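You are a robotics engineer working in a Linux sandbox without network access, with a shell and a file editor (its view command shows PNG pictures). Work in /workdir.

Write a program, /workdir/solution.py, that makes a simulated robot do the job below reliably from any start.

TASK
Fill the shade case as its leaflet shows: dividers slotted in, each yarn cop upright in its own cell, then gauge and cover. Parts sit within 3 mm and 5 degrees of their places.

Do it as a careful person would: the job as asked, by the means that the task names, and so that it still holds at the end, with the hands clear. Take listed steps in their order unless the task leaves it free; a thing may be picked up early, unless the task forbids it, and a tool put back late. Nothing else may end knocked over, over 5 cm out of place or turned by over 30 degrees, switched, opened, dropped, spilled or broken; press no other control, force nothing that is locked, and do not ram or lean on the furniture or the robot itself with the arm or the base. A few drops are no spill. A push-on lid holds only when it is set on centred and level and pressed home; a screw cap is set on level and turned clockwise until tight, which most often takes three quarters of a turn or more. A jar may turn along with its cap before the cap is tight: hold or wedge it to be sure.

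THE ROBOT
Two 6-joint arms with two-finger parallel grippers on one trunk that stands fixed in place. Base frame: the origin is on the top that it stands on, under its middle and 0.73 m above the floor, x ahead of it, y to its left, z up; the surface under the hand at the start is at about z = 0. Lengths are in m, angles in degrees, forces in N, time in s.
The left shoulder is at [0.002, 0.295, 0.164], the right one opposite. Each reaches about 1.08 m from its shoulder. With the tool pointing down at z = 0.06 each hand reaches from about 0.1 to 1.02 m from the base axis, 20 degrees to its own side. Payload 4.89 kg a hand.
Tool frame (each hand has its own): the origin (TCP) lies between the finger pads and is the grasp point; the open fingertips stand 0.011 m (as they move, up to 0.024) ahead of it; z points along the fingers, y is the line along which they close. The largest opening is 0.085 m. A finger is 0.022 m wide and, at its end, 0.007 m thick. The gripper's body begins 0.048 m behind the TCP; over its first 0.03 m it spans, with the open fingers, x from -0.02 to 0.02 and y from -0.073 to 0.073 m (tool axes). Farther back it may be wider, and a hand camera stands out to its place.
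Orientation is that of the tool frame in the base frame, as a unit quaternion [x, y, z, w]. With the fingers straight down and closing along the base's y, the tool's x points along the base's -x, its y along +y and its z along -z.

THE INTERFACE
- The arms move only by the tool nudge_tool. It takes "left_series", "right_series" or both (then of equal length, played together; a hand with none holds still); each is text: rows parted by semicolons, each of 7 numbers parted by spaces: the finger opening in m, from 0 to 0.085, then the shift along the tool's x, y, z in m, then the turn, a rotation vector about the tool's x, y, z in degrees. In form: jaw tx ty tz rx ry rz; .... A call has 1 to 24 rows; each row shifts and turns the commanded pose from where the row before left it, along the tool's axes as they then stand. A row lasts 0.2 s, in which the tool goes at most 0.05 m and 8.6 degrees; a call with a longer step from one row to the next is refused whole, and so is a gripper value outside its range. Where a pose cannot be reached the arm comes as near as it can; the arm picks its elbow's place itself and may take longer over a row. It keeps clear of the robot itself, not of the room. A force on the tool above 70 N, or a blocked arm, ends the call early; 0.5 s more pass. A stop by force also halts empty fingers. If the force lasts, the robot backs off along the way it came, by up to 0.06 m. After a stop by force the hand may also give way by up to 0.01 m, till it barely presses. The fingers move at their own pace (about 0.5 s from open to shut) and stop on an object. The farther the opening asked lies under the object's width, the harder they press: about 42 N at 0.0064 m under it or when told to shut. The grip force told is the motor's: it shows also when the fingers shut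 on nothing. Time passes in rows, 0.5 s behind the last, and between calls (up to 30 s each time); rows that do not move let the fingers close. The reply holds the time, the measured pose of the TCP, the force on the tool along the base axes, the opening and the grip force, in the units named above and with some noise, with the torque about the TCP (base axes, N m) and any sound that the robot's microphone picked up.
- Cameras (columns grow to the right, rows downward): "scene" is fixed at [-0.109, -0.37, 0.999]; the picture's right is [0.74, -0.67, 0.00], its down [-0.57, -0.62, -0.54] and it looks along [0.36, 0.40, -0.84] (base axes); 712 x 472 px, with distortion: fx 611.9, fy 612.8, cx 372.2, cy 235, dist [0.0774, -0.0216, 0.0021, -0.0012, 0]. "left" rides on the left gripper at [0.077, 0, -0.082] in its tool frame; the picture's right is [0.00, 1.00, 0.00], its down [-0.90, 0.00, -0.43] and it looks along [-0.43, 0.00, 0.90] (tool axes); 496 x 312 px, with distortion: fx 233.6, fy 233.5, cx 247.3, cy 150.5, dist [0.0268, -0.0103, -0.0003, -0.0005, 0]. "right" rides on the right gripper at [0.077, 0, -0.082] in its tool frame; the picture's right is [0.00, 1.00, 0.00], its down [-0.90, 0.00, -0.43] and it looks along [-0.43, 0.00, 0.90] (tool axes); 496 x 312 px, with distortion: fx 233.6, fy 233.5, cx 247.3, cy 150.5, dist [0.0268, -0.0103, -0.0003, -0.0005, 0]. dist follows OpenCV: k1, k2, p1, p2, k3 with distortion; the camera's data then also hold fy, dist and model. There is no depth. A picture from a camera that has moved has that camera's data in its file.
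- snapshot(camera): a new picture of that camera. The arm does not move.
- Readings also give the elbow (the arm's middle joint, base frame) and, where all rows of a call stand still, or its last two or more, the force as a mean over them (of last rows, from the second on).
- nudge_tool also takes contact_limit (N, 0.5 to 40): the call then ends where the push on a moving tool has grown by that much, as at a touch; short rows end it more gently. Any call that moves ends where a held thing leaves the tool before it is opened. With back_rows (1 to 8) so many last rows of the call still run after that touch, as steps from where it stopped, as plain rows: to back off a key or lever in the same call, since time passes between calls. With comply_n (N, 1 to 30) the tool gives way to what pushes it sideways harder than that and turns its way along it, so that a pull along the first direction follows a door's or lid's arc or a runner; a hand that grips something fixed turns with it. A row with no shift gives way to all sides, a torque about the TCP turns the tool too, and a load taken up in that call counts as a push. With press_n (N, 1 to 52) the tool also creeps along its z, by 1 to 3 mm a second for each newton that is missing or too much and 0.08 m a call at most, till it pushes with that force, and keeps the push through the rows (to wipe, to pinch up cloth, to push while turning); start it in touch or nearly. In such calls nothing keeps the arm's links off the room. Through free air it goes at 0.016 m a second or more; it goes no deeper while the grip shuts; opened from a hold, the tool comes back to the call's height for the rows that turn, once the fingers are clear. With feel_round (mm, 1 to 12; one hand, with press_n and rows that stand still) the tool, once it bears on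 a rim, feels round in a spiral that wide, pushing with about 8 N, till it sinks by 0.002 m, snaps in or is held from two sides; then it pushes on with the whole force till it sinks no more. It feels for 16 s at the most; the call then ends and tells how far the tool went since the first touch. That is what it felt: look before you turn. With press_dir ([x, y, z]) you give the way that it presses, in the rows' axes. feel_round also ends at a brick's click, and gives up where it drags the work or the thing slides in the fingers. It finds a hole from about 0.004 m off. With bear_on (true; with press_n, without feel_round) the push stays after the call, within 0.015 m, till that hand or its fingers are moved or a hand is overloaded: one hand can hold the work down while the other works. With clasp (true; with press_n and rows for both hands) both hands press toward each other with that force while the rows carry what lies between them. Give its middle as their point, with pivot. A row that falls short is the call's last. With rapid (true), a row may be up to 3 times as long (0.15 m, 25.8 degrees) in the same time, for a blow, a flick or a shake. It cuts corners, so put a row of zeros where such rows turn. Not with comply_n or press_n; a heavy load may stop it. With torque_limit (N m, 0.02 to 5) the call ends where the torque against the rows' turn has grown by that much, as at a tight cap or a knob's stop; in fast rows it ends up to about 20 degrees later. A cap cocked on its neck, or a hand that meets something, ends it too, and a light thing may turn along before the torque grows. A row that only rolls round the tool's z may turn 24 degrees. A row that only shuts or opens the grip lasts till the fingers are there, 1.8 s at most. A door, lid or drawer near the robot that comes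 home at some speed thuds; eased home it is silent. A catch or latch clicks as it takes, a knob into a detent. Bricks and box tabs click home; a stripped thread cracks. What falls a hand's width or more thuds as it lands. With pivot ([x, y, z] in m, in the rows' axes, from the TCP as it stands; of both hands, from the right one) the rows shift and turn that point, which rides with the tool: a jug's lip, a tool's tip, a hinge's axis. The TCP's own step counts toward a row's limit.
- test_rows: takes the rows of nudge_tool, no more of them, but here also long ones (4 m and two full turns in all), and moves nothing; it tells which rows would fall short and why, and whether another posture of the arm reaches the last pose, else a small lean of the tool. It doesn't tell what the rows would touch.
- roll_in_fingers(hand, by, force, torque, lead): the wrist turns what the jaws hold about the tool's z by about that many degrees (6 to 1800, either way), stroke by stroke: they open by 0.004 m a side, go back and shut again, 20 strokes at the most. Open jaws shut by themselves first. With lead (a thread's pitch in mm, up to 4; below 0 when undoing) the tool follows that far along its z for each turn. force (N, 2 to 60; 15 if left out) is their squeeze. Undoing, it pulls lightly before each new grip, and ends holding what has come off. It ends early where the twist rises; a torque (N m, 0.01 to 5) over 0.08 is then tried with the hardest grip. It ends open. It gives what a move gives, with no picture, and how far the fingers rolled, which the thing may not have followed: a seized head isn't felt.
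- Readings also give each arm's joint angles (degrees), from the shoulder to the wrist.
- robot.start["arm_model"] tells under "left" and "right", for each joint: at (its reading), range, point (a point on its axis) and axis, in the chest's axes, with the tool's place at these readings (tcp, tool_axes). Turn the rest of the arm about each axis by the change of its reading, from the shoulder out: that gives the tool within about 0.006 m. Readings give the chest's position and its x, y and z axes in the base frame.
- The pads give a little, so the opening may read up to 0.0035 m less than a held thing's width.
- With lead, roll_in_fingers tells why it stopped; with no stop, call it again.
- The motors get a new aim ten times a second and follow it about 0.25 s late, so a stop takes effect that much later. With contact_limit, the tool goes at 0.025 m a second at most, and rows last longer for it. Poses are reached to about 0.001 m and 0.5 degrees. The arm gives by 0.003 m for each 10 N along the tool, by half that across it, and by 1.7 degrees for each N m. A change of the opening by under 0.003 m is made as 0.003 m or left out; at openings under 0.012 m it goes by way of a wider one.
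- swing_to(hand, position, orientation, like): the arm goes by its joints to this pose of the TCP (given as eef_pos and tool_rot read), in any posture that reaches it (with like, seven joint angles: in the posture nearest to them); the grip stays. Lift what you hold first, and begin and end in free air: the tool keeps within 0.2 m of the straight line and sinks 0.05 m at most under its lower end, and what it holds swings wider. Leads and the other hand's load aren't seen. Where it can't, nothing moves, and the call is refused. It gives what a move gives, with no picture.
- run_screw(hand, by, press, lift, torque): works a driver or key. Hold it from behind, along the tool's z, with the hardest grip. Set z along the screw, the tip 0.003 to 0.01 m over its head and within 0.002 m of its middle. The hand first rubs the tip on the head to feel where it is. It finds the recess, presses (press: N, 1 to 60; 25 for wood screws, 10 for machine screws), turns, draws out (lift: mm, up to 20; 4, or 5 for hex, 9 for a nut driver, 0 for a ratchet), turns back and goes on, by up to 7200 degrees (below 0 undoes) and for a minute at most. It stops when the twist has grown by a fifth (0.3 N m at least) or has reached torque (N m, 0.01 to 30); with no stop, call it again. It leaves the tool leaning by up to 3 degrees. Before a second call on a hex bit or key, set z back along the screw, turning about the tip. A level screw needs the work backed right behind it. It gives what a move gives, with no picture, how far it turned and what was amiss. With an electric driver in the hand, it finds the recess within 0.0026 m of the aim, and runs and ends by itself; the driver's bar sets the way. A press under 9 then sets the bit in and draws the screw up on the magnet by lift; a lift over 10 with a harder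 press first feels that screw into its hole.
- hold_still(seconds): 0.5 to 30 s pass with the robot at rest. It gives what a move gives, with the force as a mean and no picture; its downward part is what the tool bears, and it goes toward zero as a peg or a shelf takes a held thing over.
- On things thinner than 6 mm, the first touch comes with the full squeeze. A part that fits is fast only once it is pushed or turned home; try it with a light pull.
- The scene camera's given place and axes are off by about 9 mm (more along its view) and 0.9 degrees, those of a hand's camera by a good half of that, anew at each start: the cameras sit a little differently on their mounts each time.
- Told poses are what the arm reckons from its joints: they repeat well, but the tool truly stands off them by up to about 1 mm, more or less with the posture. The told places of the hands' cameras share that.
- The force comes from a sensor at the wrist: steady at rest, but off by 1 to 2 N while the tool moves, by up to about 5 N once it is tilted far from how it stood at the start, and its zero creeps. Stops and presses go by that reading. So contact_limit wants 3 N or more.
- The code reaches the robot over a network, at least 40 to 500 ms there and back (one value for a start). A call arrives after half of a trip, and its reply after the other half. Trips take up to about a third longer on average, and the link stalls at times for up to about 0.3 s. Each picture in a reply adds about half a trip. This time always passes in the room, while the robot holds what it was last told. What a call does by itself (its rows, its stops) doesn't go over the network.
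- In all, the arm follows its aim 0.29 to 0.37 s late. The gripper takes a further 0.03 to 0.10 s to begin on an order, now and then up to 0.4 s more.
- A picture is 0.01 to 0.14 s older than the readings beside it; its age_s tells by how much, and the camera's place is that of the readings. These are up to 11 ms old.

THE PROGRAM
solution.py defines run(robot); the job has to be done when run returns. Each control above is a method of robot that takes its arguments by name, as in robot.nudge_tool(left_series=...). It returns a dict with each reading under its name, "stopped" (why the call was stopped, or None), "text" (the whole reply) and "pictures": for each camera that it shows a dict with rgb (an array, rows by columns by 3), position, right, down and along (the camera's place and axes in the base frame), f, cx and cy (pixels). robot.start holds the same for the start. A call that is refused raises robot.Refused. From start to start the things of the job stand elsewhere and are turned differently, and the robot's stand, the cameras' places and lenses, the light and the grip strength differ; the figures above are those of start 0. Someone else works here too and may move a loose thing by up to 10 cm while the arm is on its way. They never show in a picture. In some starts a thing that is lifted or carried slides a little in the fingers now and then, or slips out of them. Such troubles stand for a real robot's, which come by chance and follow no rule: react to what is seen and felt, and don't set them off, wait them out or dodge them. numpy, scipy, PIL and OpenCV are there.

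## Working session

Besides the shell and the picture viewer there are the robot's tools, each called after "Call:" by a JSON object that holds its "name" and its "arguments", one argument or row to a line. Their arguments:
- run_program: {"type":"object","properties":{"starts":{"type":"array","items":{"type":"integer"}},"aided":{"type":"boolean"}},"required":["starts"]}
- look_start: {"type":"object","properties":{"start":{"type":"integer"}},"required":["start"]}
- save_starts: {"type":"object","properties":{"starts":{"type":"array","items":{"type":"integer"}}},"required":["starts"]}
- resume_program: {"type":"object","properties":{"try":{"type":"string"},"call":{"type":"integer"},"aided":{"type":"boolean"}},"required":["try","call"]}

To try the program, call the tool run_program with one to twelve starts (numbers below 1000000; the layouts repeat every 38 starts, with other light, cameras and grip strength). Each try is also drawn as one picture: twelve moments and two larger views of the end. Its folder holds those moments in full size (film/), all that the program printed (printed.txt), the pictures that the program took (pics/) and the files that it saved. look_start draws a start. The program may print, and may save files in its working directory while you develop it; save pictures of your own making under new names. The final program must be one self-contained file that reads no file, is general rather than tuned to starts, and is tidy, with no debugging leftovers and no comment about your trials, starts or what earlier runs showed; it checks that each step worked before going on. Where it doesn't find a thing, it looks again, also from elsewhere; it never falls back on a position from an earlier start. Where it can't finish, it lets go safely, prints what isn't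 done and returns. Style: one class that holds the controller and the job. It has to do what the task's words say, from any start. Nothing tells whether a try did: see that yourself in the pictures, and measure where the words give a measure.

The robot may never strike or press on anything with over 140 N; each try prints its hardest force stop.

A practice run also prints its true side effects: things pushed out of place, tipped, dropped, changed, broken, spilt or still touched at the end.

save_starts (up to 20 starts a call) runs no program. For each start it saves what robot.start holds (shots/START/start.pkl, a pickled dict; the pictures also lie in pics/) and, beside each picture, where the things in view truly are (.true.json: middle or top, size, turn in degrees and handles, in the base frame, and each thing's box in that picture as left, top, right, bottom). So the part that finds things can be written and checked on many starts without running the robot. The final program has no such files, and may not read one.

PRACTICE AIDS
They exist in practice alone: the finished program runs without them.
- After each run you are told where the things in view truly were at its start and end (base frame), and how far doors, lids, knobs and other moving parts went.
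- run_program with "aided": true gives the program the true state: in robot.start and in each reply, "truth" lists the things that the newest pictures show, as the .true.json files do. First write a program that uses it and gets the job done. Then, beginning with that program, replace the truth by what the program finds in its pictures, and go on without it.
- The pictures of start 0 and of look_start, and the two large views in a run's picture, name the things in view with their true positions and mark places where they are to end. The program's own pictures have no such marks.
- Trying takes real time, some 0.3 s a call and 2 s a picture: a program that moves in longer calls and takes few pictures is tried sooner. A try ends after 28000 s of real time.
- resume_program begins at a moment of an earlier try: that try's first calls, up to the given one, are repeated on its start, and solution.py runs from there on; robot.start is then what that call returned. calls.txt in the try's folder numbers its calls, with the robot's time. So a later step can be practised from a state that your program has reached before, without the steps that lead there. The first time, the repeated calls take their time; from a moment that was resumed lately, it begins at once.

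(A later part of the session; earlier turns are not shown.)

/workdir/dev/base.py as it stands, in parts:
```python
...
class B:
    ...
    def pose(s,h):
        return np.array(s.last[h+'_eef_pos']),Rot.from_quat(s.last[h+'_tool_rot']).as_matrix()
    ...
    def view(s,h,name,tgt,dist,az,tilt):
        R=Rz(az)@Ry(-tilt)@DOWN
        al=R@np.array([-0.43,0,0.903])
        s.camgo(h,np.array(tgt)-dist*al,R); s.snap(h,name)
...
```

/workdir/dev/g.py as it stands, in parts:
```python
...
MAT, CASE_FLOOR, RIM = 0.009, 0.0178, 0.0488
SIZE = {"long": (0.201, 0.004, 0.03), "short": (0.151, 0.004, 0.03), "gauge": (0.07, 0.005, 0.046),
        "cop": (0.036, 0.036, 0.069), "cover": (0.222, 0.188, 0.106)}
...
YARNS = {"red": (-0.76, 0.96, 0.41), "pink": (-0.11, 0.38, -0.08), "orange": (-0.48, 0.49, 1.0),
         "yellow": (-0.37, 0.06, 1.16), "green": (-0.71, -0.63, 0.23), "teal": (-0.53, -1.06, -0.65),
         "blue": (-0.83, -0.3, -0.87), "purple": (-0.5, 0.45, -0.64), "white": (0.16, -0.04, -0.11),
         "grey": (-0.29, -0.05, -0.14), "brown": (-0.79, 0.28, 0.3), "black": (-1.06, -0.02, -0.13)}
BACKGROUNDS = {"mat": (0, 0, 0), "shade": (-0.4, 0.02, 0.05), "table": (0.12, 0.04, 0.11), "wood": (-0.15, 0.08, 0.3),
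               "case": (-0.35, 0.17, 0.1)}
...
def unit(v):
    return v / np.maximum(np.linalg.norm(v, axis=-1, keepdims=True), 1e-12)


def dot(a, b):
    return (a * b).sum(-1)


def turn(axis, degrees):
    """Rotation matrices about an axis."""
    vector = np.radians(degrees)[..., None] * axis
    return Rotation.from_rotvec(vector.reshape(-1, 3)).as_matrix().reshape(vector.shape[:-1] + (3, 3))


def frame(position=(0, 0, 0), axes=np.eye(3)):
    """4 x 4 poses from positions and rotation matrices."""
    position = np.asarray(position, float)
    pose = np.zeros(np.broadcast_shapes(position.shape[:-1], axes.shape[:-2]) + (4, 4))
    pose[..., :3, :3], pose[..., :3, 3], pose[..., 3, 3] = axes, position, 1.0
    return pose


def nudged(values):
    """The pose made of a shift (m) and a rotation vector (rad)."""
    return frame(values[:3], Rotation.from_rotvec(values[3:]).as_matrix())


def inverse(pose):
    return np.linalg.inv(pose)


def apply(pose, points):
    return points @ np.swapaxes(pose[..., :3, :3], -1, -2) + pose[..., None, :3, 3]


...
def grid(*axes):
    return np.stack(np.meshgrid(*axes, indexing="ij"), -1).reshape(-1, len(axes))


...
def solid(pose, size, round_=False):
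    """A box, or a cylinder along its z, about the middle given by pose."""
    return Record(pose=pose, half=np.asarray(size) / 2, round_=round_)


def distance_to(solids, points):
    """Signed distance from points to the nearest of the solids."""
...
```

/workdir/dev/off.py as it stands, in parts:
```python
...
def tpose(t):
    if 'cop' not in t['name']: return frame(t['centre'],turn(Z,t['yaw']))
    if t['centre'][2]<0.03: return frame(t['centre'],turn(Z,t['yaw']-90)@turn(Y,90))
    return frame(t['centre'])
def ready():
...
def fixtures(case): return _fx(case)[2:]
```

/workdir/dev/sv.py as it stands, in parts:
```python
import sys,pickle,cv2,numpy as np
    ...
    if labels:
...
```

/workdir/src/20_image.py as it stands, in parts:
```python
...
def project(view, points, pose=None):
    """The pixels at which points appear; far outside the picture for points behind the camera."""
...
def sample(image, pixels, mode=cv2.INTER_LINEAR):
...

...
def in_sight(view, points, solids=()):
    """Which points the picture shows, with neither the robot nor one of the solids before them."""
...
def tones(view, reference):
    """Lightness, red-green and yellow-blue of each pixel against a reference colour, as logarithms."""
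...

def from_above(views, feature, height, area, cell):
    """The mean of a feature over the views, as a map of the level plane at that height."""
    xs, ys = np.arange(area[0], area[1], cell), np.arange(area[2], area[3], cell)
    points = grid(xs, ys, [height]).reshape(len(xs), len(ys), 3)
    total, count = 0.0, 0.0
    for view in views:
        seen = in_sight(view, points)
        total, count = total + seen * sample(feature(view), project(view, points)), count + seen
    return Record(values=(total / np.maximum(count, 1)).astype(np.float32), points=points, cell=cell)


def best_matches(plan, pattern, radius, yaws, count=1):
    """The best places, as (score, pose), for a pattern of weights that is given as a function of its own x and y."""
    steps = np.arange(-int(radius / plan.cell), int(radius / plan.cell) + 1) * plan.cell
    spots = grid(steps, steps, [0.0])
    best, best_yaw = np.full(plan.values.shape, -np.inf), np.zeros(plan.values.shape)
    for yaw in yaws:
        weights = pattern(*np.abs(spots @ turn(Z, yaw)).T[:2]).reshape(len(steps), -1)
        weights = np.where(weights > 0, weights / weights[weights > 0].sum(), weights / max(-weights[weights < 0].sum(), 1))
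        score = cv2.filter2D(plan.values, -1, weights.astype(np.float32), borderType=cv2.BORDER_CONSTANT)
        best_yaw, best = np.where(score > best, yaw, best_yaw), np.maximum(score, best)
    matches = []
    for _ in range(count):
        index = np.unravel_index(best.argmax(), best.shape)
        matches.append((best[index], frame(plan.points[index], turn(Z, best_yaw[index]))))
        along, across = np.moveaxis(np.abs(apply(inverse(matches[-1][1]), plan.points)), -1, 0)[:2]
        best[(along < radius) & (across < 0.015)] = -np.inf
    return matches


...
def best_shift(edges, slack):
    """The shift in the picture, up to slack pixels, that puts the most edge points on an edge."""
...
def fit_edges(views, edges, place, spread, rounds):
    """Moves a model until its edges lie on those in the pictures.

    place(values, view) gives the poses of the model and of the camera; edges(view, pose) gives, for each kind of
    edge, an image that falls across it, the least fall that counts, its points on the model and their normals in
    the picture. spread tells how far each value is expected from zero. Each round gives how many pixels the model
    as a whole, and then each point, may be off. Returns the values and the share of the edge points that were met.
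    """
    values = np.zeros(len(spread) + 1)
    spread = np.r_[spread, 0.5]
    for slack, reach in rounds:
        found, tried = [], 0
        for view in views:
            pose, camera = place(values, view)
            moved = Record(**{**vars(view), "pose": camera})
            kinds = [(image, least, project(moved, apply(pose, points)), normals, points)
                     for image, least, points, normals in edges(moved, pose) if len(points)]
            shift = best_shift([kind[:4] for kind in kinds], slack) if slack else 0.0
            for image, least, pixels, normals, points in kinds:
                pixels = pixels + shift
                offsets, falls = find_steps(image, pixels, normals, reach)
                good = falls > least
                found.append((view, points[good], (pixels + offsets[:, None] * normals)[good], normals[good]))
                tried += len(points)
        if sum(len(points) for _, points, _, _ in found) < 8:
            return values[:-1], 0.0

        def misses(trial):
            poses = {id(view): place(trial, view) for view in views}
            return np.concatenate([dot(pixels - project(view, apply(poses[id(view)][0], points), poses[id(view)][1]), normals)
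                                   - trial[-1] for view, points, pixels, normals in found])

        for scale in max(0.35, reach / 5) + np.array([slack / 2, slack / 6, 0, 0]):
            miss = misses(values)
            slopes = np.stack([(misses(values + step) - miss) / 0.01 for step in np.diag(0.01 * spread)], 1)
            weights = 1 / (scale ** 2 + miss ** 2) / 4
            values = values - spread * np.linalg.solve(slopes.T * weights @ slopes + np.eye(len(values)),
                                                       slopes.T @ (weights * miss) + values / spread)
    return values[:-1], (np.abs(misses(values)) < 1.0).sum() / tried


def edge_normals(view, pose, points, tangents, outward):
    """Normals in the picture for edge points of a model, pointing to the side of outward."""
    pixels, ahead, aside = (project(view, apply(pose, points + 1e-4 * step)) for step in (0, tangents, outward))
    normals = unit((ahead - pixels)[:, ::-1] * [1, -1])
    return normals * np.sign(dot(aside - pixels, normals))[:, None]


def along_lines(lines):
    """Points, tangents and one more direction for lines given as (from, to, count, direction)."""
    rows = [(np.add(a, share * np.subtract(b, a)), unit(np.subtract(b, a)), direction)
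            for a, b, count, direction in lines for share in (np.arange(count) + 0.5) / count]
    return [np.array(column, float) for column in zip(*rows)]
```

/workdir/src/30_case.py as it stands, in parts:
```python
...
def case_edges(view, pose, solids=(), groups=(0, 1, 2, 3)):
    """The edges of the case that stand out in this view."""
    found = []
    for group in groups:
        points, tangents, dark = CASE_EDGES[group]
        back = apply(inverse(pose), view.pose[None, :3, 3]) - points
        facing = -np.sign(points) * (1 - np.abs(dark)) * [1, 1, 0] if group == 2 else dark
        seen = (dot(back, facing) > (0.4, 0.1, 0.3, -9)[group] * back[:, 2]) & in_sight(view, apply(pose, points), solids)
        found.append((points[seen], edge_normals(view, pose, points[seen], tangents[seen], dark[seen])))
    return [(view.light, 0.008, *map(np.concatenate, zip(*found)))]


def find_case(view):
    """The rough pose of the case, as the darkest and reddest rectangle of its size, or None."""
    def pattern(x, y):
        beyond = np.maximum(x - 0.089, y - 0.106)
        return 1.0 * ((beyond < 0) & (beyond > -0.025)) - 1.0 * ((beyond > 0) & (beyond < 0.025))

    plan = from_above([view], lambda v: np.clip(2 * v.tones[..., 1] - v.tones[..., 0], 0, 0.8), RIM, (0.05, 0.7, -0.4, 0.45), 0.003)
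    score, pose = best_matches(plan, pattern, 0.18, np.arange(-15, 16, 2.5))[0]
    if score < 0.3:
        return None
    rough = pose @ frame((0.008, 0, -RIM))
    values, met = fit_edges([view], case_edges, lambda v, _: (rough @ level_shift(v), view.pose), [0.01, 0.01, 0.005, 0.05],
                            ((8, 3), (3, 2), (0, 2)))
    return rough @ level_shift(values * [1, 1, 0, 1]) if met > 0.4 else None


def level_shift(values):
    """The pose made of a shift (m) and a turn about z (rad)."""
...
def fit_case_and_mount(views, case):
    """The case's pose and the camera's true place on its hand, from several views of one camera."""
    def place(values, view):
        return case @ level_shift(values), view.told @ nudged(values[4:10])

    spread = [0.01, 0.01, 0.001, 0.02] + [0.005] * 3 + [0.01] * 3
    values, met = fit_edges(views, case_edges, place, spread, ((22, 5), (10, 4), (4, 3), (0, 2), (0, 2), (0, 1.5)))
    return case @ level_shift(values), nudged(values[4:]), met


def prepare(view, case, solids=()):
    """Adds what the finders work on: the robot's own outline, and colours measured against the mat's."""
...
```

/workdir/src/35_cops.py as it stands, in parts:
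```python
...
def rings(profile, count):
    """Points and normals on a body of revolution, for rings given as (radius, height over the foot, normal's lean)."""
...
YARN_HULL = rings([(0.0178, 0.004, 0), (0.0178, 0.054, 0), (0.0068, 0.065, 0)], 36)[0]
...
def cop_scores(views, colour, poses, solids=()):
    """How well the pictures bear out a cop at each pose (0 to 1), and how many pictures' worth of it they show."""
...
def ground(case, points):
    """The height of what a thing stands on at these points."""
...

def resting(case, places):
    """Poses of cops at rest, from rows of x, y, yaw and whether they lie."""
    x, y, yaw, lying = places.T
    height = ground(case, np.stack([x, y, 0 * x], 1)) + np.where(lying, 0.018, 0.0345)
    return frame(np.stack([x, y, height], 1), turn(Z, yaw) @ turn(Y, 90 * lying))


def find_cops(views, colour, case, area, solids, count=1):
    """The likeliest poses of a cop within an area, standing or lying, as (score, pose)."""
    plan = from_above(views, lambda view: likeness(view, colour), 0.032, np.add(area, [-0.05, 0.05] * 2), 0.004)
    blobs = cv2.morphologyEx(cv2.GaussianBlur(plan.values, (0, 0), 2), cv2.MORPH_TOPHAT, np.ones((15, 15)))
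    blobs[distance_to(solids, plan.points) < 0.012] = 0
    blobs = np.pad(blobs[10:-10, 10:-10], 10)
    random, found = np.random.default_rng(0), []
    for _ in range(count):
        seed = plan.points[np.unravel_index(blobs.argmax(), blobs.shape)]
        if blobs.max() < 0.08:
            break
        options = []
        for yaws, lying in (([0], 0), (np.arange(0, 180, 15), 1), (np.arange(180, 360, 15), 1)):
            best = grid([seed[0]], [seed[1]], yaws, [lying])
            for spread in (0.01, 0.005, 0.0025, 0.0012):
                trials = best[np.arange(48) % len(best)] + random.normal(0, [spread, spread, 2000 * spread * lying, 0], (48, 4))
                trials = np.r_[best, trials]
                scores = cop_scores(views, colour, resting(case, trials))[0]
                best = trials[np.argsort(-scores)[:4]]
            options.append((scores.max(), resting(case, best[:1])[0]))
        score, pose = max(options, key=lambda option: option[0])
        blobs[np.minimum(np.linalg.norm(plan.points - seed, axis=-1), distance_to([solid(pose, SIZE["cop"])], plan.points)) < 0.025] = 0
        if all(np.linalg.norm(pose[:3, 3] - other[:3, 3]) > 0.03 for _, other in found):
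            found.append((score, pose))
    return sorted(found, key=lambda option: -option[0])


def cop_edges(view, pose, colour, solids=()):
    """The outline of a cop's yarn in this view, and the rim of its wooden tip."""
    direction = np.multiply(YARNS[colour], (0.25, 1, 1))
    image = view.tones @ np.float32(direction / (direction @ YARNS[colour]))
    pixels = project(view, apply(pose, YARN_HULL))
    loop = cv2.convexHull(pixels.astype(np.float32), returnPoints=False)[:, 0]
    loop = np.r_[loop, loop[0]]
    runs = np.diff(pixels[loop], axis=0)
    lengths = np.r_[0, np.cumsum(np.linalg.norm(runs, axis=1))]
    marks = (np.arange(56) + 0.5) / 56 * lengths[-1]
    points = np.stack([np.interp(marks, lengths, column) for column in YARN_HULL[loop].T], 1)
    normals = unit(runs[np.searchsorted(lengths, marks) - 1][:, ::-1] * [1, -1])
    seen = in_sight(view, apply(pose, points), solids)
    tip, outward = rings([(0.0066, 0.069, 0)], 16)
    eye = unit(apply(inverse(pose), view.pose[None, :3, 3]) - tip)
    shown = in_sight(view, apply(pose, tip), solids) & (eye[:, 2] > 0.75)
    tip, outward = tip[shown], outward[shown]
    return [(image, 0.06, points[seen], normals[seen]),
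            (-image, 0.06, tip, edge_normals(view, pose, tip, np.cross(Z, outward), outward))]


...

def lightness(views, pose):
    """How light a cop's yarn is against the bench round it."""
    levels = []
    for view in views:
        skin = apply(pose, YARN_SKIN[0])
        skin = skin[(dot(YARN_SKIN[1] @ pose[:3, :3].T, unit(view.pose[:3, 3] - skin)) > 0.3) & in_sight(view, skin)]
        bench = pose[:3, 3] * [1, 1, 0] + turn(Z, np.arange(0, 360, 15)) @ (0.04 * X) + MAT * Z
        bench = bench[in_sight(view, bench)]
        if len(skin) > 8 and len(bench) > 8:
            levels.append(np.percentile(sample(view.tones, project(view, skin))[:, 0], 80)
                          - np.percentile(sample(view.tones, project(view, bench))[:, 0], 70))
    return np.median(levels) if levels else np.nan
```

```bash
cd /workdir && python - <<'E'
s=open('src/35_cops.py').read()
a=s.index('def resting('); b=s.index('def find_cops')
s=s[:a]+'''def resting(case, places):
    """Poses of cops at rest, from rows of x, y, yaw and lean. One that neither stands nor lies is propped on the mat's edge."""
    x, y, yaw, lean = places.T
    height = ground(case, np.stack([x, y, 0 * x], 1)) * (lean % 90 == 0) \\
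        + 0.0345 * np.cos(np.radians(lean)) + 0.018 * np.abs(np.sin(np.radians(lean)))
    return frame(np.stack([x, y, height], 1), turn(Z, yaw) @ turn(Y, lean))


'''+s[b:]
a=s.index('        options = []'); b=s.index('        score, pose = max(options')
s=s[:a]+'''        options, kinds = [], [([0], 0), (np.arange(0, 180, 15), 90), (np.arange(180, 360, 15), 90)]
        if set(ground(case, seed + grid([-0.03, 0.03], [-0.03, 0.03], [0]))) == {0, MAT}:
            kinds.append((np.arange(0, 360, 30), 22))
        for yaws, lean in kinds:
            best = grid([seed[0]], [seed[1]], yaws, [lean])
            for spread in (0.01, 0.005, 0.0025, 0.0012):
                trials = best[np.arange(48) % len(best)] + random.normal(0, [spread, spread, 2000 * spread, 0], (48, 4))
                trials = np.r_[best, trials]
                scores = cop_scores(views, colour, resting(case, trials))[0]
                best = trials[np.argsort(-scores)[:4]]
            options.append((scores.max() - 0.03 * (lean == 22), resting(case, best[:1])[0]))
'''+s[b:]
a=s.index('def cop_edges'); b=s.index('def lightness')
s=s[:a]+'''def cop_edges(view, pose, colour, solids):
    """The outline of a cop's yarn in this view, and the rim of its wooden tip."""
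    direction = np.multiply(YARNS[colour], (0.25, 1, 1))
    image = view.tones @ np.float32(direction / (direction @ YARNS[colour]))
    tip, outward = rings([(0.0066, 0.069, 0)], 16)
    facing = unit(apply(inverse(pose), view.pose[None, :3, 3]) - tip)[:, 2] > 0.7
    return [(image, 0.06, *outline(view, pose, YARN_HULL, solids)),
            (-image, 0.06, *seen_edges(view, pose, tip[facing], np.cross(Z, outward[facing]), outward[facing], solids))]


'''+s[b:]
open('src/35_cops.py','w').write(s)

s=open('src/20_image.py').read()
a=s.index('def edge_normals'); b=s.index('def along_lines')
s=s[:a]+'''def seen_edges(view, pose, points, tangents, outward, solids):
    """Those of a model's edge points that are in sight, and their normals in the picture, to the side of outward."""
    pixels, ahead, aside = (project(view, apply(pose, points + 1e-4 * step)) for step in (0, tangents, outward))
    normals = unit((ahead - pixels)[:, ::-1] * [1, -1])
    seen = in_sight(view, apply(pose, points), solids)
    return points[seen], (normals * np.sign(dot(aside - pixels, normals))[:, None])[seen]


def outline(view, pose, corners, solids):
    """Points round the outline of a convex model, as far as in sight, and their outward normals in the picture."""
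    pixels = project(view, apply(pose, corners))
    loop = cv2.convexHull(pixels.astype(np.float32), returnPoints=False)[:, 0]
    loop = np.r_[loop, loop[0]]
    runs = np.diff(pixels[loop], axis=0)
    lengths = np.r_[0, np.cumsum(np.linalg.norm(runs, axis=1))]
    marks = (np.arange(56) + 0.5) / 56 * lengths[-1]
    points = np.stack([np.interp(marks, lengths, column) for column in corners[loop].T], 1)
    seen = in_sight(view, apply(pose, points), solids)
    return points[seen], unit(runs[np.searchsorted(lengths, marks) - 1][:, ::-1] * [1, -1])[seen]


'''+s[b:]
s=s.replace("Returns the values and the share of the edge points that were met.","Returns the values, and how many edge points were met of how many.")
s=s.replace("return values[:-1], 0.0","return values[:-1], 0, tried").replace("(np.abs(misses(values)) < 1.0).sum() / tried","(np.abs(misses(values)) < 1.0).sum(), tried")
s=s.replace("shift = best_shift([kind[:4] for kind in kinds], slack) if slack else 0.0","shift = best_shift([kind[:4] for kind in kinds], slack) if slack and kinds else 0.0")
s=s.replace('''def from_above(views, feature, height, area, cell):''','''def from_above(views, feature, height, area, cell, solids=()):''').replace("seen = in_sight(view, points)\n","seen = in_sight(view, points, solids)\n")
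s=s.replace('''    return Record(values=(total / np.maximum(count, 1)).astype(np.float32), points=points, cell=cell)''','''    return Record(values=(total / np.maximum(count, 1)).astype(np.float32), seen=count > 0, points=points, cell=cell)''')
open('src/20_image.py','w').write(s)

s=open('src/30_case.py').read()
s=s.replace('''        seen = (dot(back, facing) > (0.4, 0.1, 0.3, -9)[group] * back[:, 2]) & in_sight(view, apply(pose, points), solids)
        found.append((points[seen], edge_normals(view, pose, points[seen], tangents[seen], dark[seen])))''','''        shown = dot(back, facing) > (0.4, 0.1, 0.3, -9)[group] * back[:, 2]
        found.append(seen_edges(view, pose, points[shown], tangents[shown], dark[shown], solids))''')
s=s.replace('''    values, met = fit_edges([view], case_edges, lambda v, _: (rough @ level_shift(v), view.pose), [0.01, 0.01, 0.005, 0.05],
                            ((8, 3), (3, 2), (0, 2)))
    return rough @ level_shift(values * [1, 1, 0, 1]) if met > 0.4 else None''','''    values, met, tried = fit_edges([view], case_edges, lambda v, _: (rough @ level_shift(v), view.pose),
                                   [0.01, 0.01, 0.005, 0.05], ((8, 3), (3, 2), (0, 2)))
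    return rough @ level_shift(values * [1, 1, 0, 1]) if met > 0.4 * tried else None''')
s=s.replace("values, met = fit_edges(views","values, met, tried = fit_edges(views").replace("nudged(values[4:]), met","nudged(values[4:]), met / max(tried, 1)")
open('src/30_case.py','w').write(s)
E
cat > src/40_kit.py <<'E'


# ---------------------------------------------------------------- dividers, gauge and cover

def rectangle(half_x, half_y, height, count, sign=1):
    """The lines round a level rectangle, each with the way out of it (or into it)."""
    return [line for s in (1, -1) for line in (
        ((0.003 - half_x, s * half_y, height), (half_x - 0.003, s * half_y, height), count, sign * s * Y),
        ((s * half_x, -0.7 * half_y, height), (s * half_x, 0.7 * half_y, height), max(4, int(count * half_y / half_x)), sign * s * X))]


SLOTS = [((c + s * 0.0023, -0.001, 0.015), (c + s * 0.0023, 0.001, 0.015), 2, -s * X) for c in (-0.05, 0, 0.05) for s in (1, -1)]
TOP_EDGES = {"long": along_lines(rectangle(0.1005, 0.002, 0.015, 24) + SLOTS),
             "short": along_lines(rectangle(0.0755, 0.002, 0.015, 24)),
             "cover": along_lines(rectangle(0.111, 0.094, 0.0245, 20) + rectangle(0.108, 0.091, 0.0245, 20, -1))}
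KNOB = rings([(0.0125, 0.0345 + 0.037, 0), (0.0125, 0.0345 + 0.049, 0), (0.0105, 0.0345 + 0.053, 0)], 24)[0]
GAUGE_HULL = grid([-0.035, 0.035], [-0.0025, 0.0025], [-0.023, 0.023])


def part_edges(view, pose, part, solids):
    """The edges of a part that stand out in this view."""
    if part.kind == "cop":
        return cop_edges(view, pose, part.colour, solids)
    if part.kind == "gauge":
        points, normals = outline(view, pose, GAUGE_HULL, solids)
        upper = points[:, 2] > -0.008
        return [(view.tones[..., 2] + 0.5 * view.tones[..., 0], 0.03, points[upper], normals[upper])]
    edges = seen_edges(view, pose, *TOP_EDGES[part.kind], solids)
    if part.kind == "cover":
        return [(view.tones[..., 2], 0.03, *edges), (view.tones[..., 1], 0.02, *outline(view, pose, KNOB, solids))]
    return [(view.light, 0.02, *edges)]


def fit_part(views, part, pose, spread, solids=(), axes=np.eye(3), rounds=((4, 4), (0, 3), (0, 2))):
    """Refines a part's pose on its edges. spread is for a shift along and a turn about the given axes."""
    middle = frame(pose[:3, 3], axes)

    def place(values, view):
        return middle @ nudged(values[:6]) @ inverse(middle) @ pose, view.pose

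    values, met, tried = fit_edges(views, lambda view, at: part_edges(view, at, part, solids), place, spread, rounds)
    return Record(pose=place(values, views[0])[0], share=met / max(tried, 1), tried=tried)


def find_standing(views, kind, area, solids, count):
    """The likeliest poses of a divider or the gauge on its edge, or of the cover, as (score, pose)."""
    half_x, half_y, half_z = np.array(SIZE[kind]) / 2

    def pattern(x, y):
        beyond = np.maximum(x - half_x, y - half_y) + 0.0015 * (kind == "cover")
        inside = np.abs(beyond) < 0.002 if kind == "cover" else beyond < 0
        return 1.0 * inside - ((np.abs(beyond) > 0.002) & (np.abs(beyond) < 0.007) & ~inside) * (1 + 4.0 * (y < half_y < 0.01))

    def feature(view):
        image = view.tones[..., 0 if kind in ("long", "short") else 2]
        return np.minimum(cv2.morphologyEx(image, cv2.MORPH_TOPHAT, np.ones((15, 15))), 1.0 if kind == "gauge" else 0.5)

    top = {"long": 0.041, "short": 0.041, "gauge": 0.055, "cover": 0.0865}[kind]
    plan = from_above(views, feature, top, area, 0.002, solids)
    matches = best_matches(plan, pattern, np.hypot(half_x, half_y) + 0.008, np.arange(-90, 90, 0.15 / half_x), count)
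    return [(score, pose @ frame(-(0.0245 if kind == "cover" else half_z) * Z)) for score, pose in matches]
E
sed -i 's/(1 + 4.0 \* (y < half_y < 0.01))/(1 + 4.0 * (y < 0.003))/' src/40_kit.py
cat > dev/t_kit2.py <<'E'
from off import *
D=ready(); t0=time.time()
for d in D[:int(sys.argv[1])]:
    V=[v for v in d['views'] if v.tag in('find','cop','kit')]; sol=fixtures(d['case']); C=d['C']
    for v in V: prepare(v,d['case'],sol)
    area=(C[0]-.3,C[0]+.36,C[1]-.45,C[1]+.6); out=[]
    for kind,n in (('cover',1),('long',2),('short',3),('gauge',1)):
        F=find_standing(V,kind,area,sol,n+1)
        for i,(s,p) in enumerate(F):
            f=fit_part(V,Record(kind=kind),p,[.004,.004,.001,.003,.003,.03],sol)
            q=(f.pose[:3,3]-C)*1e3
            out.append(f"{kind[0] if i<n else '-'} {s:.2f} {f.share:.2f}"+(f" ({q[0]:.1f} {q[1]:.1f} {q[2]:.0f} {yaw(f.pose):.1f})" if i<n else ''))
            if i<n: sol=sol+[solid(f.pose,np.add(SIZE[kind],.004))]
    print(d['n'],'|'.join(out))
print(time.time()-t0)
E
cd dev && python t_kit2.py 16
```

```text
0 c 0.21 0.66 (135.5 352.6 63 18.6)|- 0.11 0.17|l 0.30 0.76 (-81.7 280.2 25 89.3)|l 0.29 0.61 (69.3 -240.0 25 0.2)|- 0.28 0.61|s 0.38 0.98 (64.7 -240.0 24 0.2)|s 0.37 0.96 (64.6 -199.7 24 0.1)|s 0.35 0.94 (64.7 -159.5 25 0.0)|- 0.31 0.71|g 0.30 0.29 (73.1 -294.8 32 -46.8)|- 0.29 0.08
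2 c 0.24 0.87 (114.5 275.6 63 90.1)|- 0.12 0.27|l 0.32 0.95 (-130.5 281.1 26 89.9)|l 0.31 0.95 (-80.4 281.1 26 89.9)|- 0.29 0.71|s 0.38 1.00 (64.9 -239.6 24 -0.1)|s 0.36 0.98 (64.3 -199.4 25 -0.1)|s 0.34 1.00 (64.2 -159.3 25 -0.0)|- 0.32 0.87|g 0.29 0.54 (-25.7 276.2 33 89.3)|- 0.18 0.36
5 c 0.22 0.87 (114.3 274.8 63 90.1)|- 0.11 0.28|l 0.35 0.98 (-80.2 279.7 26 89.8)|l 0.30 0.69 (90.5 -199.6 26 -0.0)|- 0.29 0.95|s 0.39 0.99 (64.8 -199.6 26 -0.0)|s 0.36 0.96 (64.4 -159.6 26 -0.0)|s 0.35 0.90 (-80.0 250.8 27 89.8)|- 0.30 0.87|g 0.27 0.46 (-25.0 277.2 33 -90.1)|- 0.22 0.86
6 c 0.23 0.78 (113.9 274.9 63 90.0)|- 0.13 0.24|l 0.31 0.99 (-81.2 279.8 25 -90.0)|l 0.30 0.95 (-131.6 279.8 25 -89.9)|- 0.29 0.72|s 0.37 1.00 (63.5 -240.0 25 0.1)|s 0.36 0.98 (63.5 -159.7 25 0.1)|s 0.35 1.00 (63.5 -199.8 25 0.1)|- 0.30 0.89|g 0.23 0.67 (-25.7 281.6 33 -88.5)|- 0.19 0.69
12 c 0.19 0.67 (114.3 274.4 62 89.9)|- 0.11 0.30|l 0.28 0.53 (88.2 -201.0 26 0.2)|l 0.26 0.53 (89.7 -161.2 26 0.5)|- 0.25 0.79|s 0.35 0.86 (64.9 -200.9 27 0.0)|s 0.33 0.81 (64.5 -161.5 26 0.4)|s 0.28 0.83 (64.1 -240.9 27 -0.1)|- 0.26 0.82|g 0.20 0.34 (-28.6 272.5 32 81.9)|- 0.19 0.17
13 c 0.24 0.89 (127.2 354.0 62 -14.6)|- 0.12 0.27|l 0.32 0.95 (-81.3 279.8 25 89.9)|l 0.29 0.63 (37.4 -200.2 26 -0.0)|- 0.27 0.60|s 0.38 0.99 (63.8 -200.1 25 0.0)|s 0.35 0.97 (64.5 -240.3 25 0.0)|s 0.35 1.00 (63.6 -159.9 25 0.0)|- 0.32 0.92|g 0.28 0.32 (153.3 -322.4 32 -86.2)|- 0.28 0.68
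14 c 0.21 0.68 (111.6 341.7 62 -87.5)|- 0.12 0.45|l 0.26 0.60 (37.4 -200.8 24 -0.5)|l 0.25 0.62 (45.2 -160.5 24 -0.6)|- 0.25 0.58|s 0.34 0.90 (64.5 -160.7 24 -0.6)|s 0.33 0.91 (64.6 -241.1 24 -0.5)|s 0.33 0.92 (64.9 -201.0 24 -0.5)|- 0.20 0.62|g 0.30 0.26 (99.4 -325.4 32 -51.4)|- 0.30 0.36
19 c 0.25 0.84 (114.6 274.4 62 90.0)|- 0.12 0.12|l 0.32 0.97 (-80.8 279.5 25 90.0)|l 0.30 0.98 (-130.7 279.4 25 89.9)|- 0.30 0.64|s 0.39 0.93 (63.4 -200.0 26 -0.1)|s 0.38 0.95 (63.3 -160.0 25 -0.1)|s 0.35 0.93 (64.2 -240.0 25 -0.1)|- 0.32 0.93|g 0.20 0.64 (-25.0 282.3 33 -89.7)|- 0.15 0.25
20 c 0.28 0.85 (114.0 274.4 62 89.9)|- 0.13 0.27|l 0.30 0.93 (-81.2 280.1 24 89.8)|l 0.29 0.98 (-131.5 280.1 24 89.8)|- 0.28 0.58|s 0.37 0.99 (63.0 -200.3 25 -0.1)|s 0.37 1.00 (62.9 -160.1 25 -0.3)|s 0.35 0.99 (63.1 -240.4 25 -0.1)|- 0.30 0.92|g 0.24 0.26 (150.4 -70.5 32 1.1)|- 0.24 0.54
21 c 0.28 0.88 (113.7 275.8 63 90.3)|- 0.13 0.30|l 0.29 0.94 (-131.7 279.8 25 -89.8)|l 0.28 0.99 (-81.5 280.2 25 -89.8)|- 0.25 0.57|s 0.33 0.96 (64.7 -239.8 26 0.0)|s 0.32 0.99 (64.6 -199.7 26 0.1)|s 0.32 0.99 (64.2 -159.7 26 0.1)|- 0.28 0.90|g 0.31 0.33 (162.4 -348.6 32 -46.5)|- 0.30 0.46
23 c 0.26 0.95 (149.5 360.8 62 83.6)|- 0.14 0.26|l 0.33 1.00 (-80.9 279.9 25 -90.0)|l 0.29 0.98 (-131.0 279.8 25 90.0)|- 0.28 0.73|s 0.36 1.00 (63.6 -200.2 25 -0.2)|s 0.36 0.98 (63.4 -160.1 25 -0.2)|s 0.33 0.92 (-81.0 254.7 24 90.1)|- 0.32 0.97|g 0.28 0.71 (-25.5 282.6 33 -89.2)|- 0.28 0.84
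28 c 0.23 0.75 (114.6 275.1 62 90.0)|- 0.12 0.24|l 0.30 0.53 (48.8 -200.2 26 -0.1)|l 0.29 0.77 (-130.4 279.4 27 -89.7)|- 0.28 0.78|s 0.39 0.96 (65.0 -200.3 26 -0.1)|s 0.36 0.98 (64.8 -160.2 26 -0.1)|s 0.31 0.96 (64.8 -240.3 26 -0.1)|- 0.29 0.91|g 0.27 0.70 (-25.1 299.2 33 -90.0)|- 0.22 0.25
29 c 0.22 0.73 (114.0 274.7 63 90.1)|- 0.11 0.27|l 0.34 0.91 (-80.5 280.4 25 89.8)|l 0.33 0.96 (-130.7 280.6 25 89.8)|- 0.29 0.56|s 0.38 0.99 (63.9 -199.9 25 -0.1)|s 0.37 1.00 (64.2 -159.9 25 0.0)|s 0.33 0.92 (-80.4 308.1 25 89.8)|- 0.33 0.91|g 0.26 0.52 (-26.3 274.7 33 88.3)|- 0.19 0.31
32 c 0.19 0.71 (114.2 274.7 64 90.0)|- 0.11 0.24|l 0.33 0.91 (-80.2 280.1 27 89.6)|l 0.32 0.92 (-129.9 279.9 27 89.6)|- 0.29 0.77|s 0.38 1.00 (65.3 -240.0 25 -0.2)|s 0.37 1.00 (64.7 -199.8 25 -0.1)|s 0.36 0.98 (64.0 -159.8 26 -0.0)|- 0.31 0.91|g 0.28 0.44 (135.0 -366.1 32 -45.7)|- 0.28 0.69
35 c 0.25 0.76 (114.1 275.3 63 90.0)|- 0.12 0.23|l 0.30 0.93 (-81.1 280.7 24 89.9)|l 0.28 0.93 (-131.6 280.6 24 89.8)|- 0.26 0.68|s 0.32 0.93 (63.4 -199.3 25 0.0)|s 0.32 0.92 (63.5 -239.4 25 -0.0)|s 0.31 0.97 (63.2 -159.3 25 0.1)|- 0.29 0.89|g 0.24 0.19 (-141.1 -76.9 32 -89.8)|- 0.22 0.55
36 c 0.23 0.70 (111.4 364.1 62 89.4)|- 0.13 0.21|l 0.28 0.83 (-81.1 280.2 24 90.0)|l 0.27 0.82 (-131.6 279.9 24 -90.0)|- 0.27 0.67|s 0.36 0.87 (64.5 -199.7 26 -0.4)|s 0.33 0.87 (64.2 -160.3 26 0.3)|s 0.29 0.83 (64.7 -239.9 26 -0.4)|- 0.28 0.85|g 0.22 0.41 (-27.8 276.1 32 84.3)|- 0.22 0.12
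92.25084114074707
```

```bash
cd /workdir && cat > src/35_cops.py <<'E'


# ---------------------------------------------------------------- the parts, as they look

def rings(profile, count):
    """Points and normals on a cop, for rings given as (radius, height over its foot, the normal's lean)."""
    spins = turn(Z, np.arange(count) * 360 / count)
    return (np.concatenate([spins @ (radius * X + (height - 0.0345) * Z) for radius, height, _ in profile]),
            np.concatenate([spins @ turn(Y, -lean) @ X for _, _, lean in profile]))


def box_skin(kind, offset):
    """Points and normals on a part's faces or, with an offset, that far out all round it."""
    points, normals = [], []
    for way in grid(*[[-1, 0, 1]] * 3):
        if np.abs(way).sum() == 1 or (offset and way.any()):
            spots = grid(*[[side * size / 2] if side else np.linspace(-size / 2, size / 2, int(size / 0.014) + 3)[1:-1]
                           for side, size in zip(way, SIZE[kind])])
            points, normals = points + list(spots + offset * unit(way)), normals + [unit(way)] * len(spots)
    return np.array(points), np.array(normals)


def rectangle(half_x, half_y, height, count, sign=1):
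    """The lines round a level rectangle, each with the way out of it (or into it)."""
    across = max(4, int(count * half_y / half_x))
    return [line for s in (1, -1) for line in (
        ((0.003 - half_x, s * half_y, height), (half_x - 0.003, s * half_y, height), count, sign * s * Y),
        ((s * half_x, -0.7 * half_y, height), (s * half_x, 0.7 * half_y, height), across, sign * s * X))]


# For each kind: where its colour shows (weight 1) and where it does not.
SKINS = {kind: [(1, *box_skin(kind, 0)), (-1, *box_skin(kind, 0.004))] for kind in ("long", "short", "gauge")}
SKINS["cop"] = [(1, *rings([(0.0175, height, 0) for height in (0.009, 0.022, 0.036, 0.05)] + [(0.012, 0.059, 45)], 10)),
                (-0.15, *rings([(0.012, 0, -90), (0.003, 0.069, 90)], 4)),
                (-1, *rings([(0.022, height, 0) for height in (0.01, 0.03, 0.05)]
                            + [(0.017, 0.064, 45), (0.014, 0.067, 70), (0.018, -0.002, -45), (0.012, -0.002, -85)], 12))]
YARN = rings([(0.0178, 0.004, 0), (0.0178, 0.054, 0), (0.0068, 0.065, 0)], 36)[0]
KNOB = rings([(0.0125, 0.0715, 0), (0.0125, 0.0835, 0), (0.0105, 0.0875, 0)], 24)[0]
SLOTS = [((c + s * 0.0023, -0.001, 0.015), (c + s * 0.0023, 0.001, 0.015), 2, -s * X) for c in (-0.05, 0, 0.05) for s in (1, -1)]
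TOP_EDGES = {"long": along_lines(rectangle(0.1005, 0.002, 0.015, 24) + SLOTS),
             "short": along_lines(rectangle(0.0755, 0.002, 0.015, 24)),
             "cover": along_lines(rectangle(0.111, 0.094, 0.0245, 20) + rectangle(0.108, 0.091, 0.0245, 20, -1))}


def likeness(view, colour):
    """For each pixel, how likely it shows yarn of that colour, or brass."""
    if not hasattr(view, "likeness"):
        smooth, chances = cv2.GaussianBlur(view.tones, (0, 0), 0.7), {}
        for name, tone in {**YARNS, **BACKGROUNDS}.items():
            light, red, yellow = np.moveaxis(smooth - np.float32(tone), -1, 0)
            width = float(0.04 + 0.2 * np.hypot(tone[1], tone[2]))
            misfit = np.maximum(light / 0.25, -light / 0.45) ** 2 + (red ** 2 + yellow ** 2) / width ** 2
            chances[name] = (1 + misfit / 8) ** -5 / width
        total = sum(chances.values()) + 0.01
        pale = (chances["white"] + chances["grey"]) * np.where(view.rgb[..., 0] > 250, np.float32(0.4), np.float32(1))
        view.likeness = {name: chance / total for name, chance in {**chances, "white": pale, "grey": pale}.items()}
        view.likeness["brass"] = np.clip(5 * (smooth[..., 2] - smooth[..., 1] + 0.3 * np.maximum(smooth[..., 0], 0)) - 1, 0, 1)
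    return view.likeness[colour]


def lightness(views, pose):
    """How light a cop's yarn is against the bench round it."""
    levels, (_, points, normals) = [], SKINS["cop"][0]
    for view in views:
        skin = apply(pose, points)
        skin = skin[(dot(normals @ pose[:3, :3].T, unit(view.pose[:3, 3] - skin)) > 0.3) & in_sight(view, skin)]
        bench = pose[:3, 3] * [1, 1, 0] + turn(Z, np.arange(0, 360, 15)) @ (0.04 * X) + MAT * Z
        bench = bench[in_sight(view, bench)]
        if len(skin) > 8 and len(bench) > 8:
            levels.append(np.percentile(sample(view.tones, project(view, skin))[:, 0], 80)
                          - np.percentile(sample(view.tones, project(view, bench))[:, 0], 70))
    return np.median(levels) if levels else np.nan


def scores(views, part, poses, solids=()):
    """How well the colours bear out a part at each pose (0 to 1), and how many pictures' worth of it is in sight."""
    total = worth = np.zeros(len(poses))
    for view in views:
        if not in_sight(view, poses[:, :3, 3]).any():
            continue
        eye, score = unit(apply(inverse(poses), view.pose[None, :3, 3])[:, 0]), 0.0
        for sign, points, normals in SKINS[part.kind][::-1]:
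            facing = eye @ normals.T
            weights = np.maximum(0.35 - np.abs(facing) if sign == -1 else facing - 0.1, 0)
            spots = apply(poses, points)[weights > 0]
            values, seen = np.zeros(weights.shape), weights.copy()
            values[weights > 0] = sample(likeness(view, part.colour), project(view, spots))
            seen[weights > 0] *= in_sight(view, spots, solids)
            score = score + sign * dot(values, seen) / (seen.sum(1) + 1e-9)
        share = seen.sum(1) / weights.sum(1)
        total, worth = total + share * score, worth + share
    return total / (worth + 0.3), worth


def part_edges(view, pose, part, solids):
    """The edges of a part that stand out in this view."""
    if part.kind == "cop":
        direction = np.multiply(YARNS[part.colour], (0.25, 1, 1))
        image = view.tones @ np.float32(direction / (direction @ YARNS[part.colour]))
        tip, outward = rings([(0.0066, 0.069, 0)], 16)
        facing = unit(apply(inverse(pose), view.pose[None, :3, 3]) - tip)[:, 2] > 0.7
        return [(image, 0.06, *outline(view, pose, YARN, solids)),
                (-image, 0.06, *seen_edges(view, pose, tip[facing], np.cross(Z, outward[facing]), outward[facing], solids))]
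    if part.kind == "gauge":
        points, normals = outline(view, pose, grid(*np.outer(SIZE["gauge"], [-0.5, 0.5])), solids)
        upper = points[:, 2] > -0.008
        return [(view.tones @ np.float32([0.4, -1, 1]), 0.03, points[upper], normals[upper])]
    edges = seen_edges(view, pose, *TOP_EDGES[part.kind], solids)
    if part.kind == "cover":
        return [(view.tones[..., 2], 0.03, *edges), (view.tones[..., 1], 0.02, *outline(view, pose, KNOB, solids))]
    return [(view.light, 0.02, *edges)]


def fit_part(views, part, pose, spread, solids=(), axes=np.eye(3), rounds=((4, 4), (0, 3), (0, 2))):
    """Refines a part's pose on its edges. spread is for a shift along and a turn about the given axes."""
    middle = frame(pose[:3, 3], axes)

    def place(values, view):
        return middle @ nudged(values[:6]) @ inverse(middle) @ pose, view.pose

    values, met, tried = fit_edges(views, lambda view, at: part_edges(view, at, part, solids), place, spread, rounds)
    return Record(pose=place(values, views[0])[0], share=met / max(tried, 1), tried=tried)
E
cat > src/40_kit.py <<'E'


# ---------------------------------------------------------------- searching

def ground(case, points):
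    """The height of what a thing stands on at these points."""
    x, y = np.moveaxis(apply(inverse(case), points), -1, 0)[:2]
    return np.where((abs(x) < 0.075) & (abs(y) < 0.1), CASE_FLOOR, MAT * ((x > -0.179) & (abs(y) < 0.439)))


def resting(kind, case, places):
    """Poses at rest, from rows of x, y, yaw and lean. What neither stands nor lies is propped on the mat's edge."""
    x, y, yaw, lean = np.transpose(places)
    axes = turn(Z, yaw) @ turn(X, lean)
    height = ground(case, np.stack([x, y, 0 * x], 1)) * (lean % 90 == 0) + np.abs(axes[:, 2]) @ SIZE[kind] / 2
    return frame(np.stack([x, y, height], 1), axes)


def find_by_colour(views, part, case, area, solids, count):
    """The likeliest poses of a cop or the gauge within an area, standing or lying, as (score, pose)."""
    plan = from_above(views, lambda view: likeness(view, part.colour), 0.032, np.add(area, [-0.04, 0.04] * 2), 0.004)
    blobs = cv2.morphologyEx(cv2.GaussianBlur(plan.values, (0, 0), 2), cv2.MORPH_TOPHAT, np.ones((15, 15)))
    blobs = np.pad(blobs[10:-10, 10:-10], 10)
    blobs[blobs > 0.08] *= distance_to(solids, plan.points[blobs > 0.08]) > 0.012
    random, found = np.random.default_rng(0), []
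    for _ in range(count):
        seed = plan.points[np.unravel_index(blobs.argmax(), blobs.shape)]
        if blobs.max() <= 0.08:
            break
        options, ways = [], [(0, 0), (0, 90), (180, 90)]
        if part.kind == "cop" and set(ground(case, seed + grid([-0.03, 0.03], [-0.03, 0.03], [0]))) == {0, MAT}:
            ways += [(0, 22), (180, 22)]
        for yaw, lean in ways:
            best = grid([seed[0]], [seed[1]], yaw + np.arange(0, 180, 15), [lean])
            for spread in (0.01, 0.005, 0.0025, 0.0012):
                trials = np.r_[best, best[np.arange(48) % len(best)] + random.normal(0, [spread, spread, 2000 * spread, 0], (48, 4))]
                marks = scores(views, part, resting(part.kind, case, trials))[0]
                best = trials[np.argsort(-marks)[:4]]
            options.append((marks.max() - 0.03 * (lean == 22), resting(part.kind, case, best[:1])[0]))
        score, pose = max(options, key=lambda option: option[0])
        blobs[distance_to([solid(pose, SIZE[part.kind]), solid(frame(seed), (0, 0, 0))], plan.points) < 0.025] = 0
        if all(np.linalg.norm(pose[:3, 3] - other[:3, 3]) > 0.03 for _, other in found):
            found.append((score, pose))
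    return sorted(found, key=lambda option: -option[0])


def thin_lines(views, channel, height, area, solids):
    """A map, at that height, of what stands out as a thin line in one of the tones."""
    def feature(view):
        return np.minimum(cv2.morphologyEx(view.tones[..., channel], cv2.MORPH_TOPHAT, np.ones((15, 15))), 0.5)

    return from_above(views, feature, height, area, 0.002, solids)


def find_dividers(views, area, solids):
    """The likeliest dividers that stand on the mat, by their light top edges, as (kind, pose)."""
    def pattern(x, y):
        return (x < 0.07) * (1.0 * (y < 0.002) - ((y > 0.004) & (y < 0.009)))

    plan, found = thin_lines(views, 0, 0.041, area, solids), []
    for score, pose in best_matches(plan, pattern, 0.075, np.arange(-90, 90, 2), 7, 0.14):
        steps = np.arange(-0.15, 0.1501, 0.002)
        spots = (apply(pose, grid(steps, [-0.006, 0, 0.006], [0])) - plan.points[0, 0]) / plan.cell
        ridge = sample(plan.values, spots[:, 1::-1]).reshape(-1, 3) @ [-0.5, 1, -0.5]
        present = np.clip(4 * ridge / score - 1.6, -1, 1)
        _, kind, middle = max((present[np.abs(steps - middle) < SIZE[kind][0] / 2].sum(), kind, middle)
                              for kind in ("long", "short") for middle in steps[np.abs(steps) < 0.05])
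        if score > 0.15:
            found.append((kind, pose @ frame((middle, 0, -0.015))))
    return found


def find_cover(views, area, solids):
    """The likeliest pose of the cover on the bench, by its brass frame."""
    def pattern(x, y):
        beyond = np.abs(np.maximum(x - 0.1095, y - 0.0925))
        return 1.0 * (beyond < 0.002) - ((beyond > 0.003) & (beyond < 0.007))

    return best_matches(thin_lines(views, 2, 0.0865, area, solids), pattern, 0.155, np.arange(-90, 90, 2))[0][1] @ frame(-0.0245 * Z)
E
python - <<'E'
s=open('/workdir/src/20_image.py').read()
s=s.replace("def best_matches(plan, pattern, radius, yaws, count=1):","def best_matches(plan, pattern, radius, yaws, count=1, apart=0.0):").replace("best[(along < radius) & (across < 0.015)]","best[(along < apart) & (across < 0.015)]")
s=s.replace("seen=count > 0, ","")
open('/workdir/src/20_image.py','w').write(s)
E
cat > dev/t_kit2.py <<'E'
from off import *
D=ready(); t0=time.time()
for d in D[:int(sys.argv[1])]:
    V=[v for v in d['views'] if v.tag in('find','cop','kit')]; sol=fixtures(d['case']); C=d['C']
    for v in V: prepare(v,d['case'],sol)
    area=(C[0]-.3,C[0]+.36,C[1]-.45,C[1]+.6); out=[]
    sp=[.004,.004,.001,.003,.003,.03]
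    f=fit_part(V,Record(kind='cover'),find_cover(V,area,sol),sp,sol); sol=sol+[solid(f.pose,SIZE['cover'])]; out.append(f'c {f.share:.2f}')
    for kind,p in find_dividers(V,area,sol):
        f=fit_part(V,Record(kind=kind),p,sp,sol); q=(f.pose[:3,3]-C)*1e3
        out.append(f"{kind[0]} {f.share:.2f} ({q[0]:.0f} {q[1]:.0f})")
    sol+=[solid(tpose(t),SIZE['cop'],True) for t in d['T'].values()]; G=Record(kind='gauge',colour='brass')
    for s,p in find_by_colour(V,G,d['case'],area,sol,3)[:2]:
        f=fit_part(V,G,p,sp,sol); q=(f.pose[:3,3]-C)*1e3
        out.append(f"g {s:.2f} {f.share:.2f} ({q[0]:.1f} {q[1]:.1f} {q[2]:.0f} {yaw(f.pose):.1f})")
    print(d['n'],'|'.join(out))
print(time.time()-t0)
E
cd dev && python t_kit2.py 16
```

```text
0 c 0.66|s 0.98 (65 -240)|s 0.94 (65 -160)|s 0.96 (65 -200)|l 0.77 (-82 280)|l 0.84 (-132 280)|s 0.57 (-99 3)|g 0.64 0.00 (-70.2 -442.3 11 -98.4)|g 0.60 0.00 (91.5 -327.5 12 -72.7)
2 c 0.87|s 1.00 (65 -240)|s 0.97 (64 -199)|s 1.00 (64 -159)|l 0.95 (-130 281)|l 0.95 (-80 281)|g 0.60 0.81 (-25.7 300.8 33 90.4)|g 0.55 0.07 (-176.7 -413.3 12 65.4)
5 c 0.87|s 0.98 (65 -200)|s 0.96 (64 -160)|s 1.00 (64 -240)|l 0.98 (-80 280)|s 0.84 (-130 294)|s 0.54 (-105 -33)|g 0.63 0.00 (177.0 -99.9 12 -29.1)|g 0.61 0.66 (-25.3 299.7 33 91.4)
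6 c 0.77|s 1.00 (63 -240)|s 1.00 (63 -200)|s 0.98 (64 -160)|l 0.95 (-132 280)|l 0.99 (-81 280)|s 1.00 (-96 16)|g 0.66 0.16 (-202.0 -431.4 2 -135.5)|g 0.61 0.86 (-26.4 299.5 33 90.7)
12 c 0.67|s 0.84 (65 -201)|s 0.81 (64 -161)|s 0.80 (64 -241)|l 0.79 (-132 280)|l 0.79 (-81 280)|g 0.72 0.00 (183.2 -402.7 12 -54.9)|g 0.53 0.00 (-56.7 -183.6 12 106.0)
13 c 0.89|s 1.00 (64 -200)|s 0.99 (64 -160)|s 0.97 (65 -240)|s 0.90 (-81 280)|l 0.97 (-131 280)|g 0.71 0.00 (166.6 -357.9 12 117.8)|g 0.63 0.00 (-68.7 -378.9 12 -101.9)
14 c 0.68|s 0.88 (65 -161)|s 0.91 (65 -241)|s 0.92 (65 -201)|l 0.73 (81 2)|s 0.80 (-127 252)|l 0.66 (-81 280)|l 0.45 (-103 -18)|g 0.71 0.26 (-136.6 -430.5 12 69.3)|g 0.68 0.00 (126.5 -339.3 12 -51.7)
19 c 0.84|s 0.93 (63 -200)|s 0.95 (63 -160)|s 0.93 (64 -240)|l 0.98 (-131 279)|l 0.97 (-81 280)|s 0.34 (18 -130)|g 0.69 0.00 (-108.2 -316.1 12 83.1)|g 0.53 0.00 (-140.9 -155.0 32 158.1)
20 c 0.86|s 1.00 (63 -160)|s 0.99 (63 -240)|s 0.99 (63 -200)|l 0.93 (-81 280)|s 0.89 (-132 280)|s 0.90 (-97 -27)|g 0.73 0.00 (188.8 -88.2 12 158.9)|g 0.57 0.72 (-25.8 300.2 33 91.0)
21 c 0.88|s 0.97 (65 -240)|s 0.99 (64 -160)|s 0.99 (65 -200)|l 0.94 (-132 280)|l 0.99 (-81 280)|s 1.00 (-95 -6)|g 0.75 0.00 (179.8 -384.8 12 126.6)|g 0.69 0.16 (-163.4 -435.9 11 64.0)
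23 c 0.94|s 0.98 (63 -160)|s 1.00 (64 -200)|s 0.98 (63 -241)|l 1.00 (-81 280)|l 0.98 (-131 280)|g 0.69 0.82 (-25.8 299.6 33 91.3)|g 0.64 0.00 (192.3 -243.8 12 122.1)
28 c 0.75|s 0.96 (65 -200)|s 0.98 (65 -160)|s 0.96 (65 -240)|l 0.77 (-130 279)|l 0.78 (-81 280)|g 0.63 0.03 (-22.3 -309.7 12 109.8)|g 0.57 0.00 (-147.4 -457.1 3 -114.2)
29 c 0.74|s 0.99 (64 -200)|s 1.00 (64 -160)|s 0.99 (64 -240)|l 0.92 (-81 280)|l 0.97 (-131 281)|g 0.60 0.00 (-104.2 -424.2 12 89.6)|g 0.56 0.00 (144.0 -18.7 12 84.1)
32 c 0.71|s 1.00 (65 -240)|s 0.98 (64 -160)|s 1.00 (65 -200)|l 0.91 (-80 280)|l 0.92 (-130 280)|s 0.29 (67 384)|s 0.36 (-102 -1)|g 0.64 0.00 (-114.8 -336.9 12 -99.0)|g 0.56 0.70 (-25.8 300.6 34 90.1)
35 c 0.77|s 0.92 (64 -239)|s 0.97 (63 -159)|s 0.93 (63 -199)|l 0.93 (-132 281)|l 0.93 (-81 281)|s 0.92 (-97 6)|s 0.28 (-9 -121)|g 0.61 0.13 (6.5 -393.7 12 -112.0)|g 0.59 0.00 (-155.2 -84.2 12 128.4)
36 c 0.70|s 0.88 (65 -200)|s 0.87 (64 -160)|s 0.83 (65 -240)|l 0.82 (-132 280)|l 0.83 (-81 280)|g 0.65 0.00 (183.2 -0.4 12 -163.9)|g 0.47 0.80 (-26.5 299.5 32 90.2)
49.215641021728516
```

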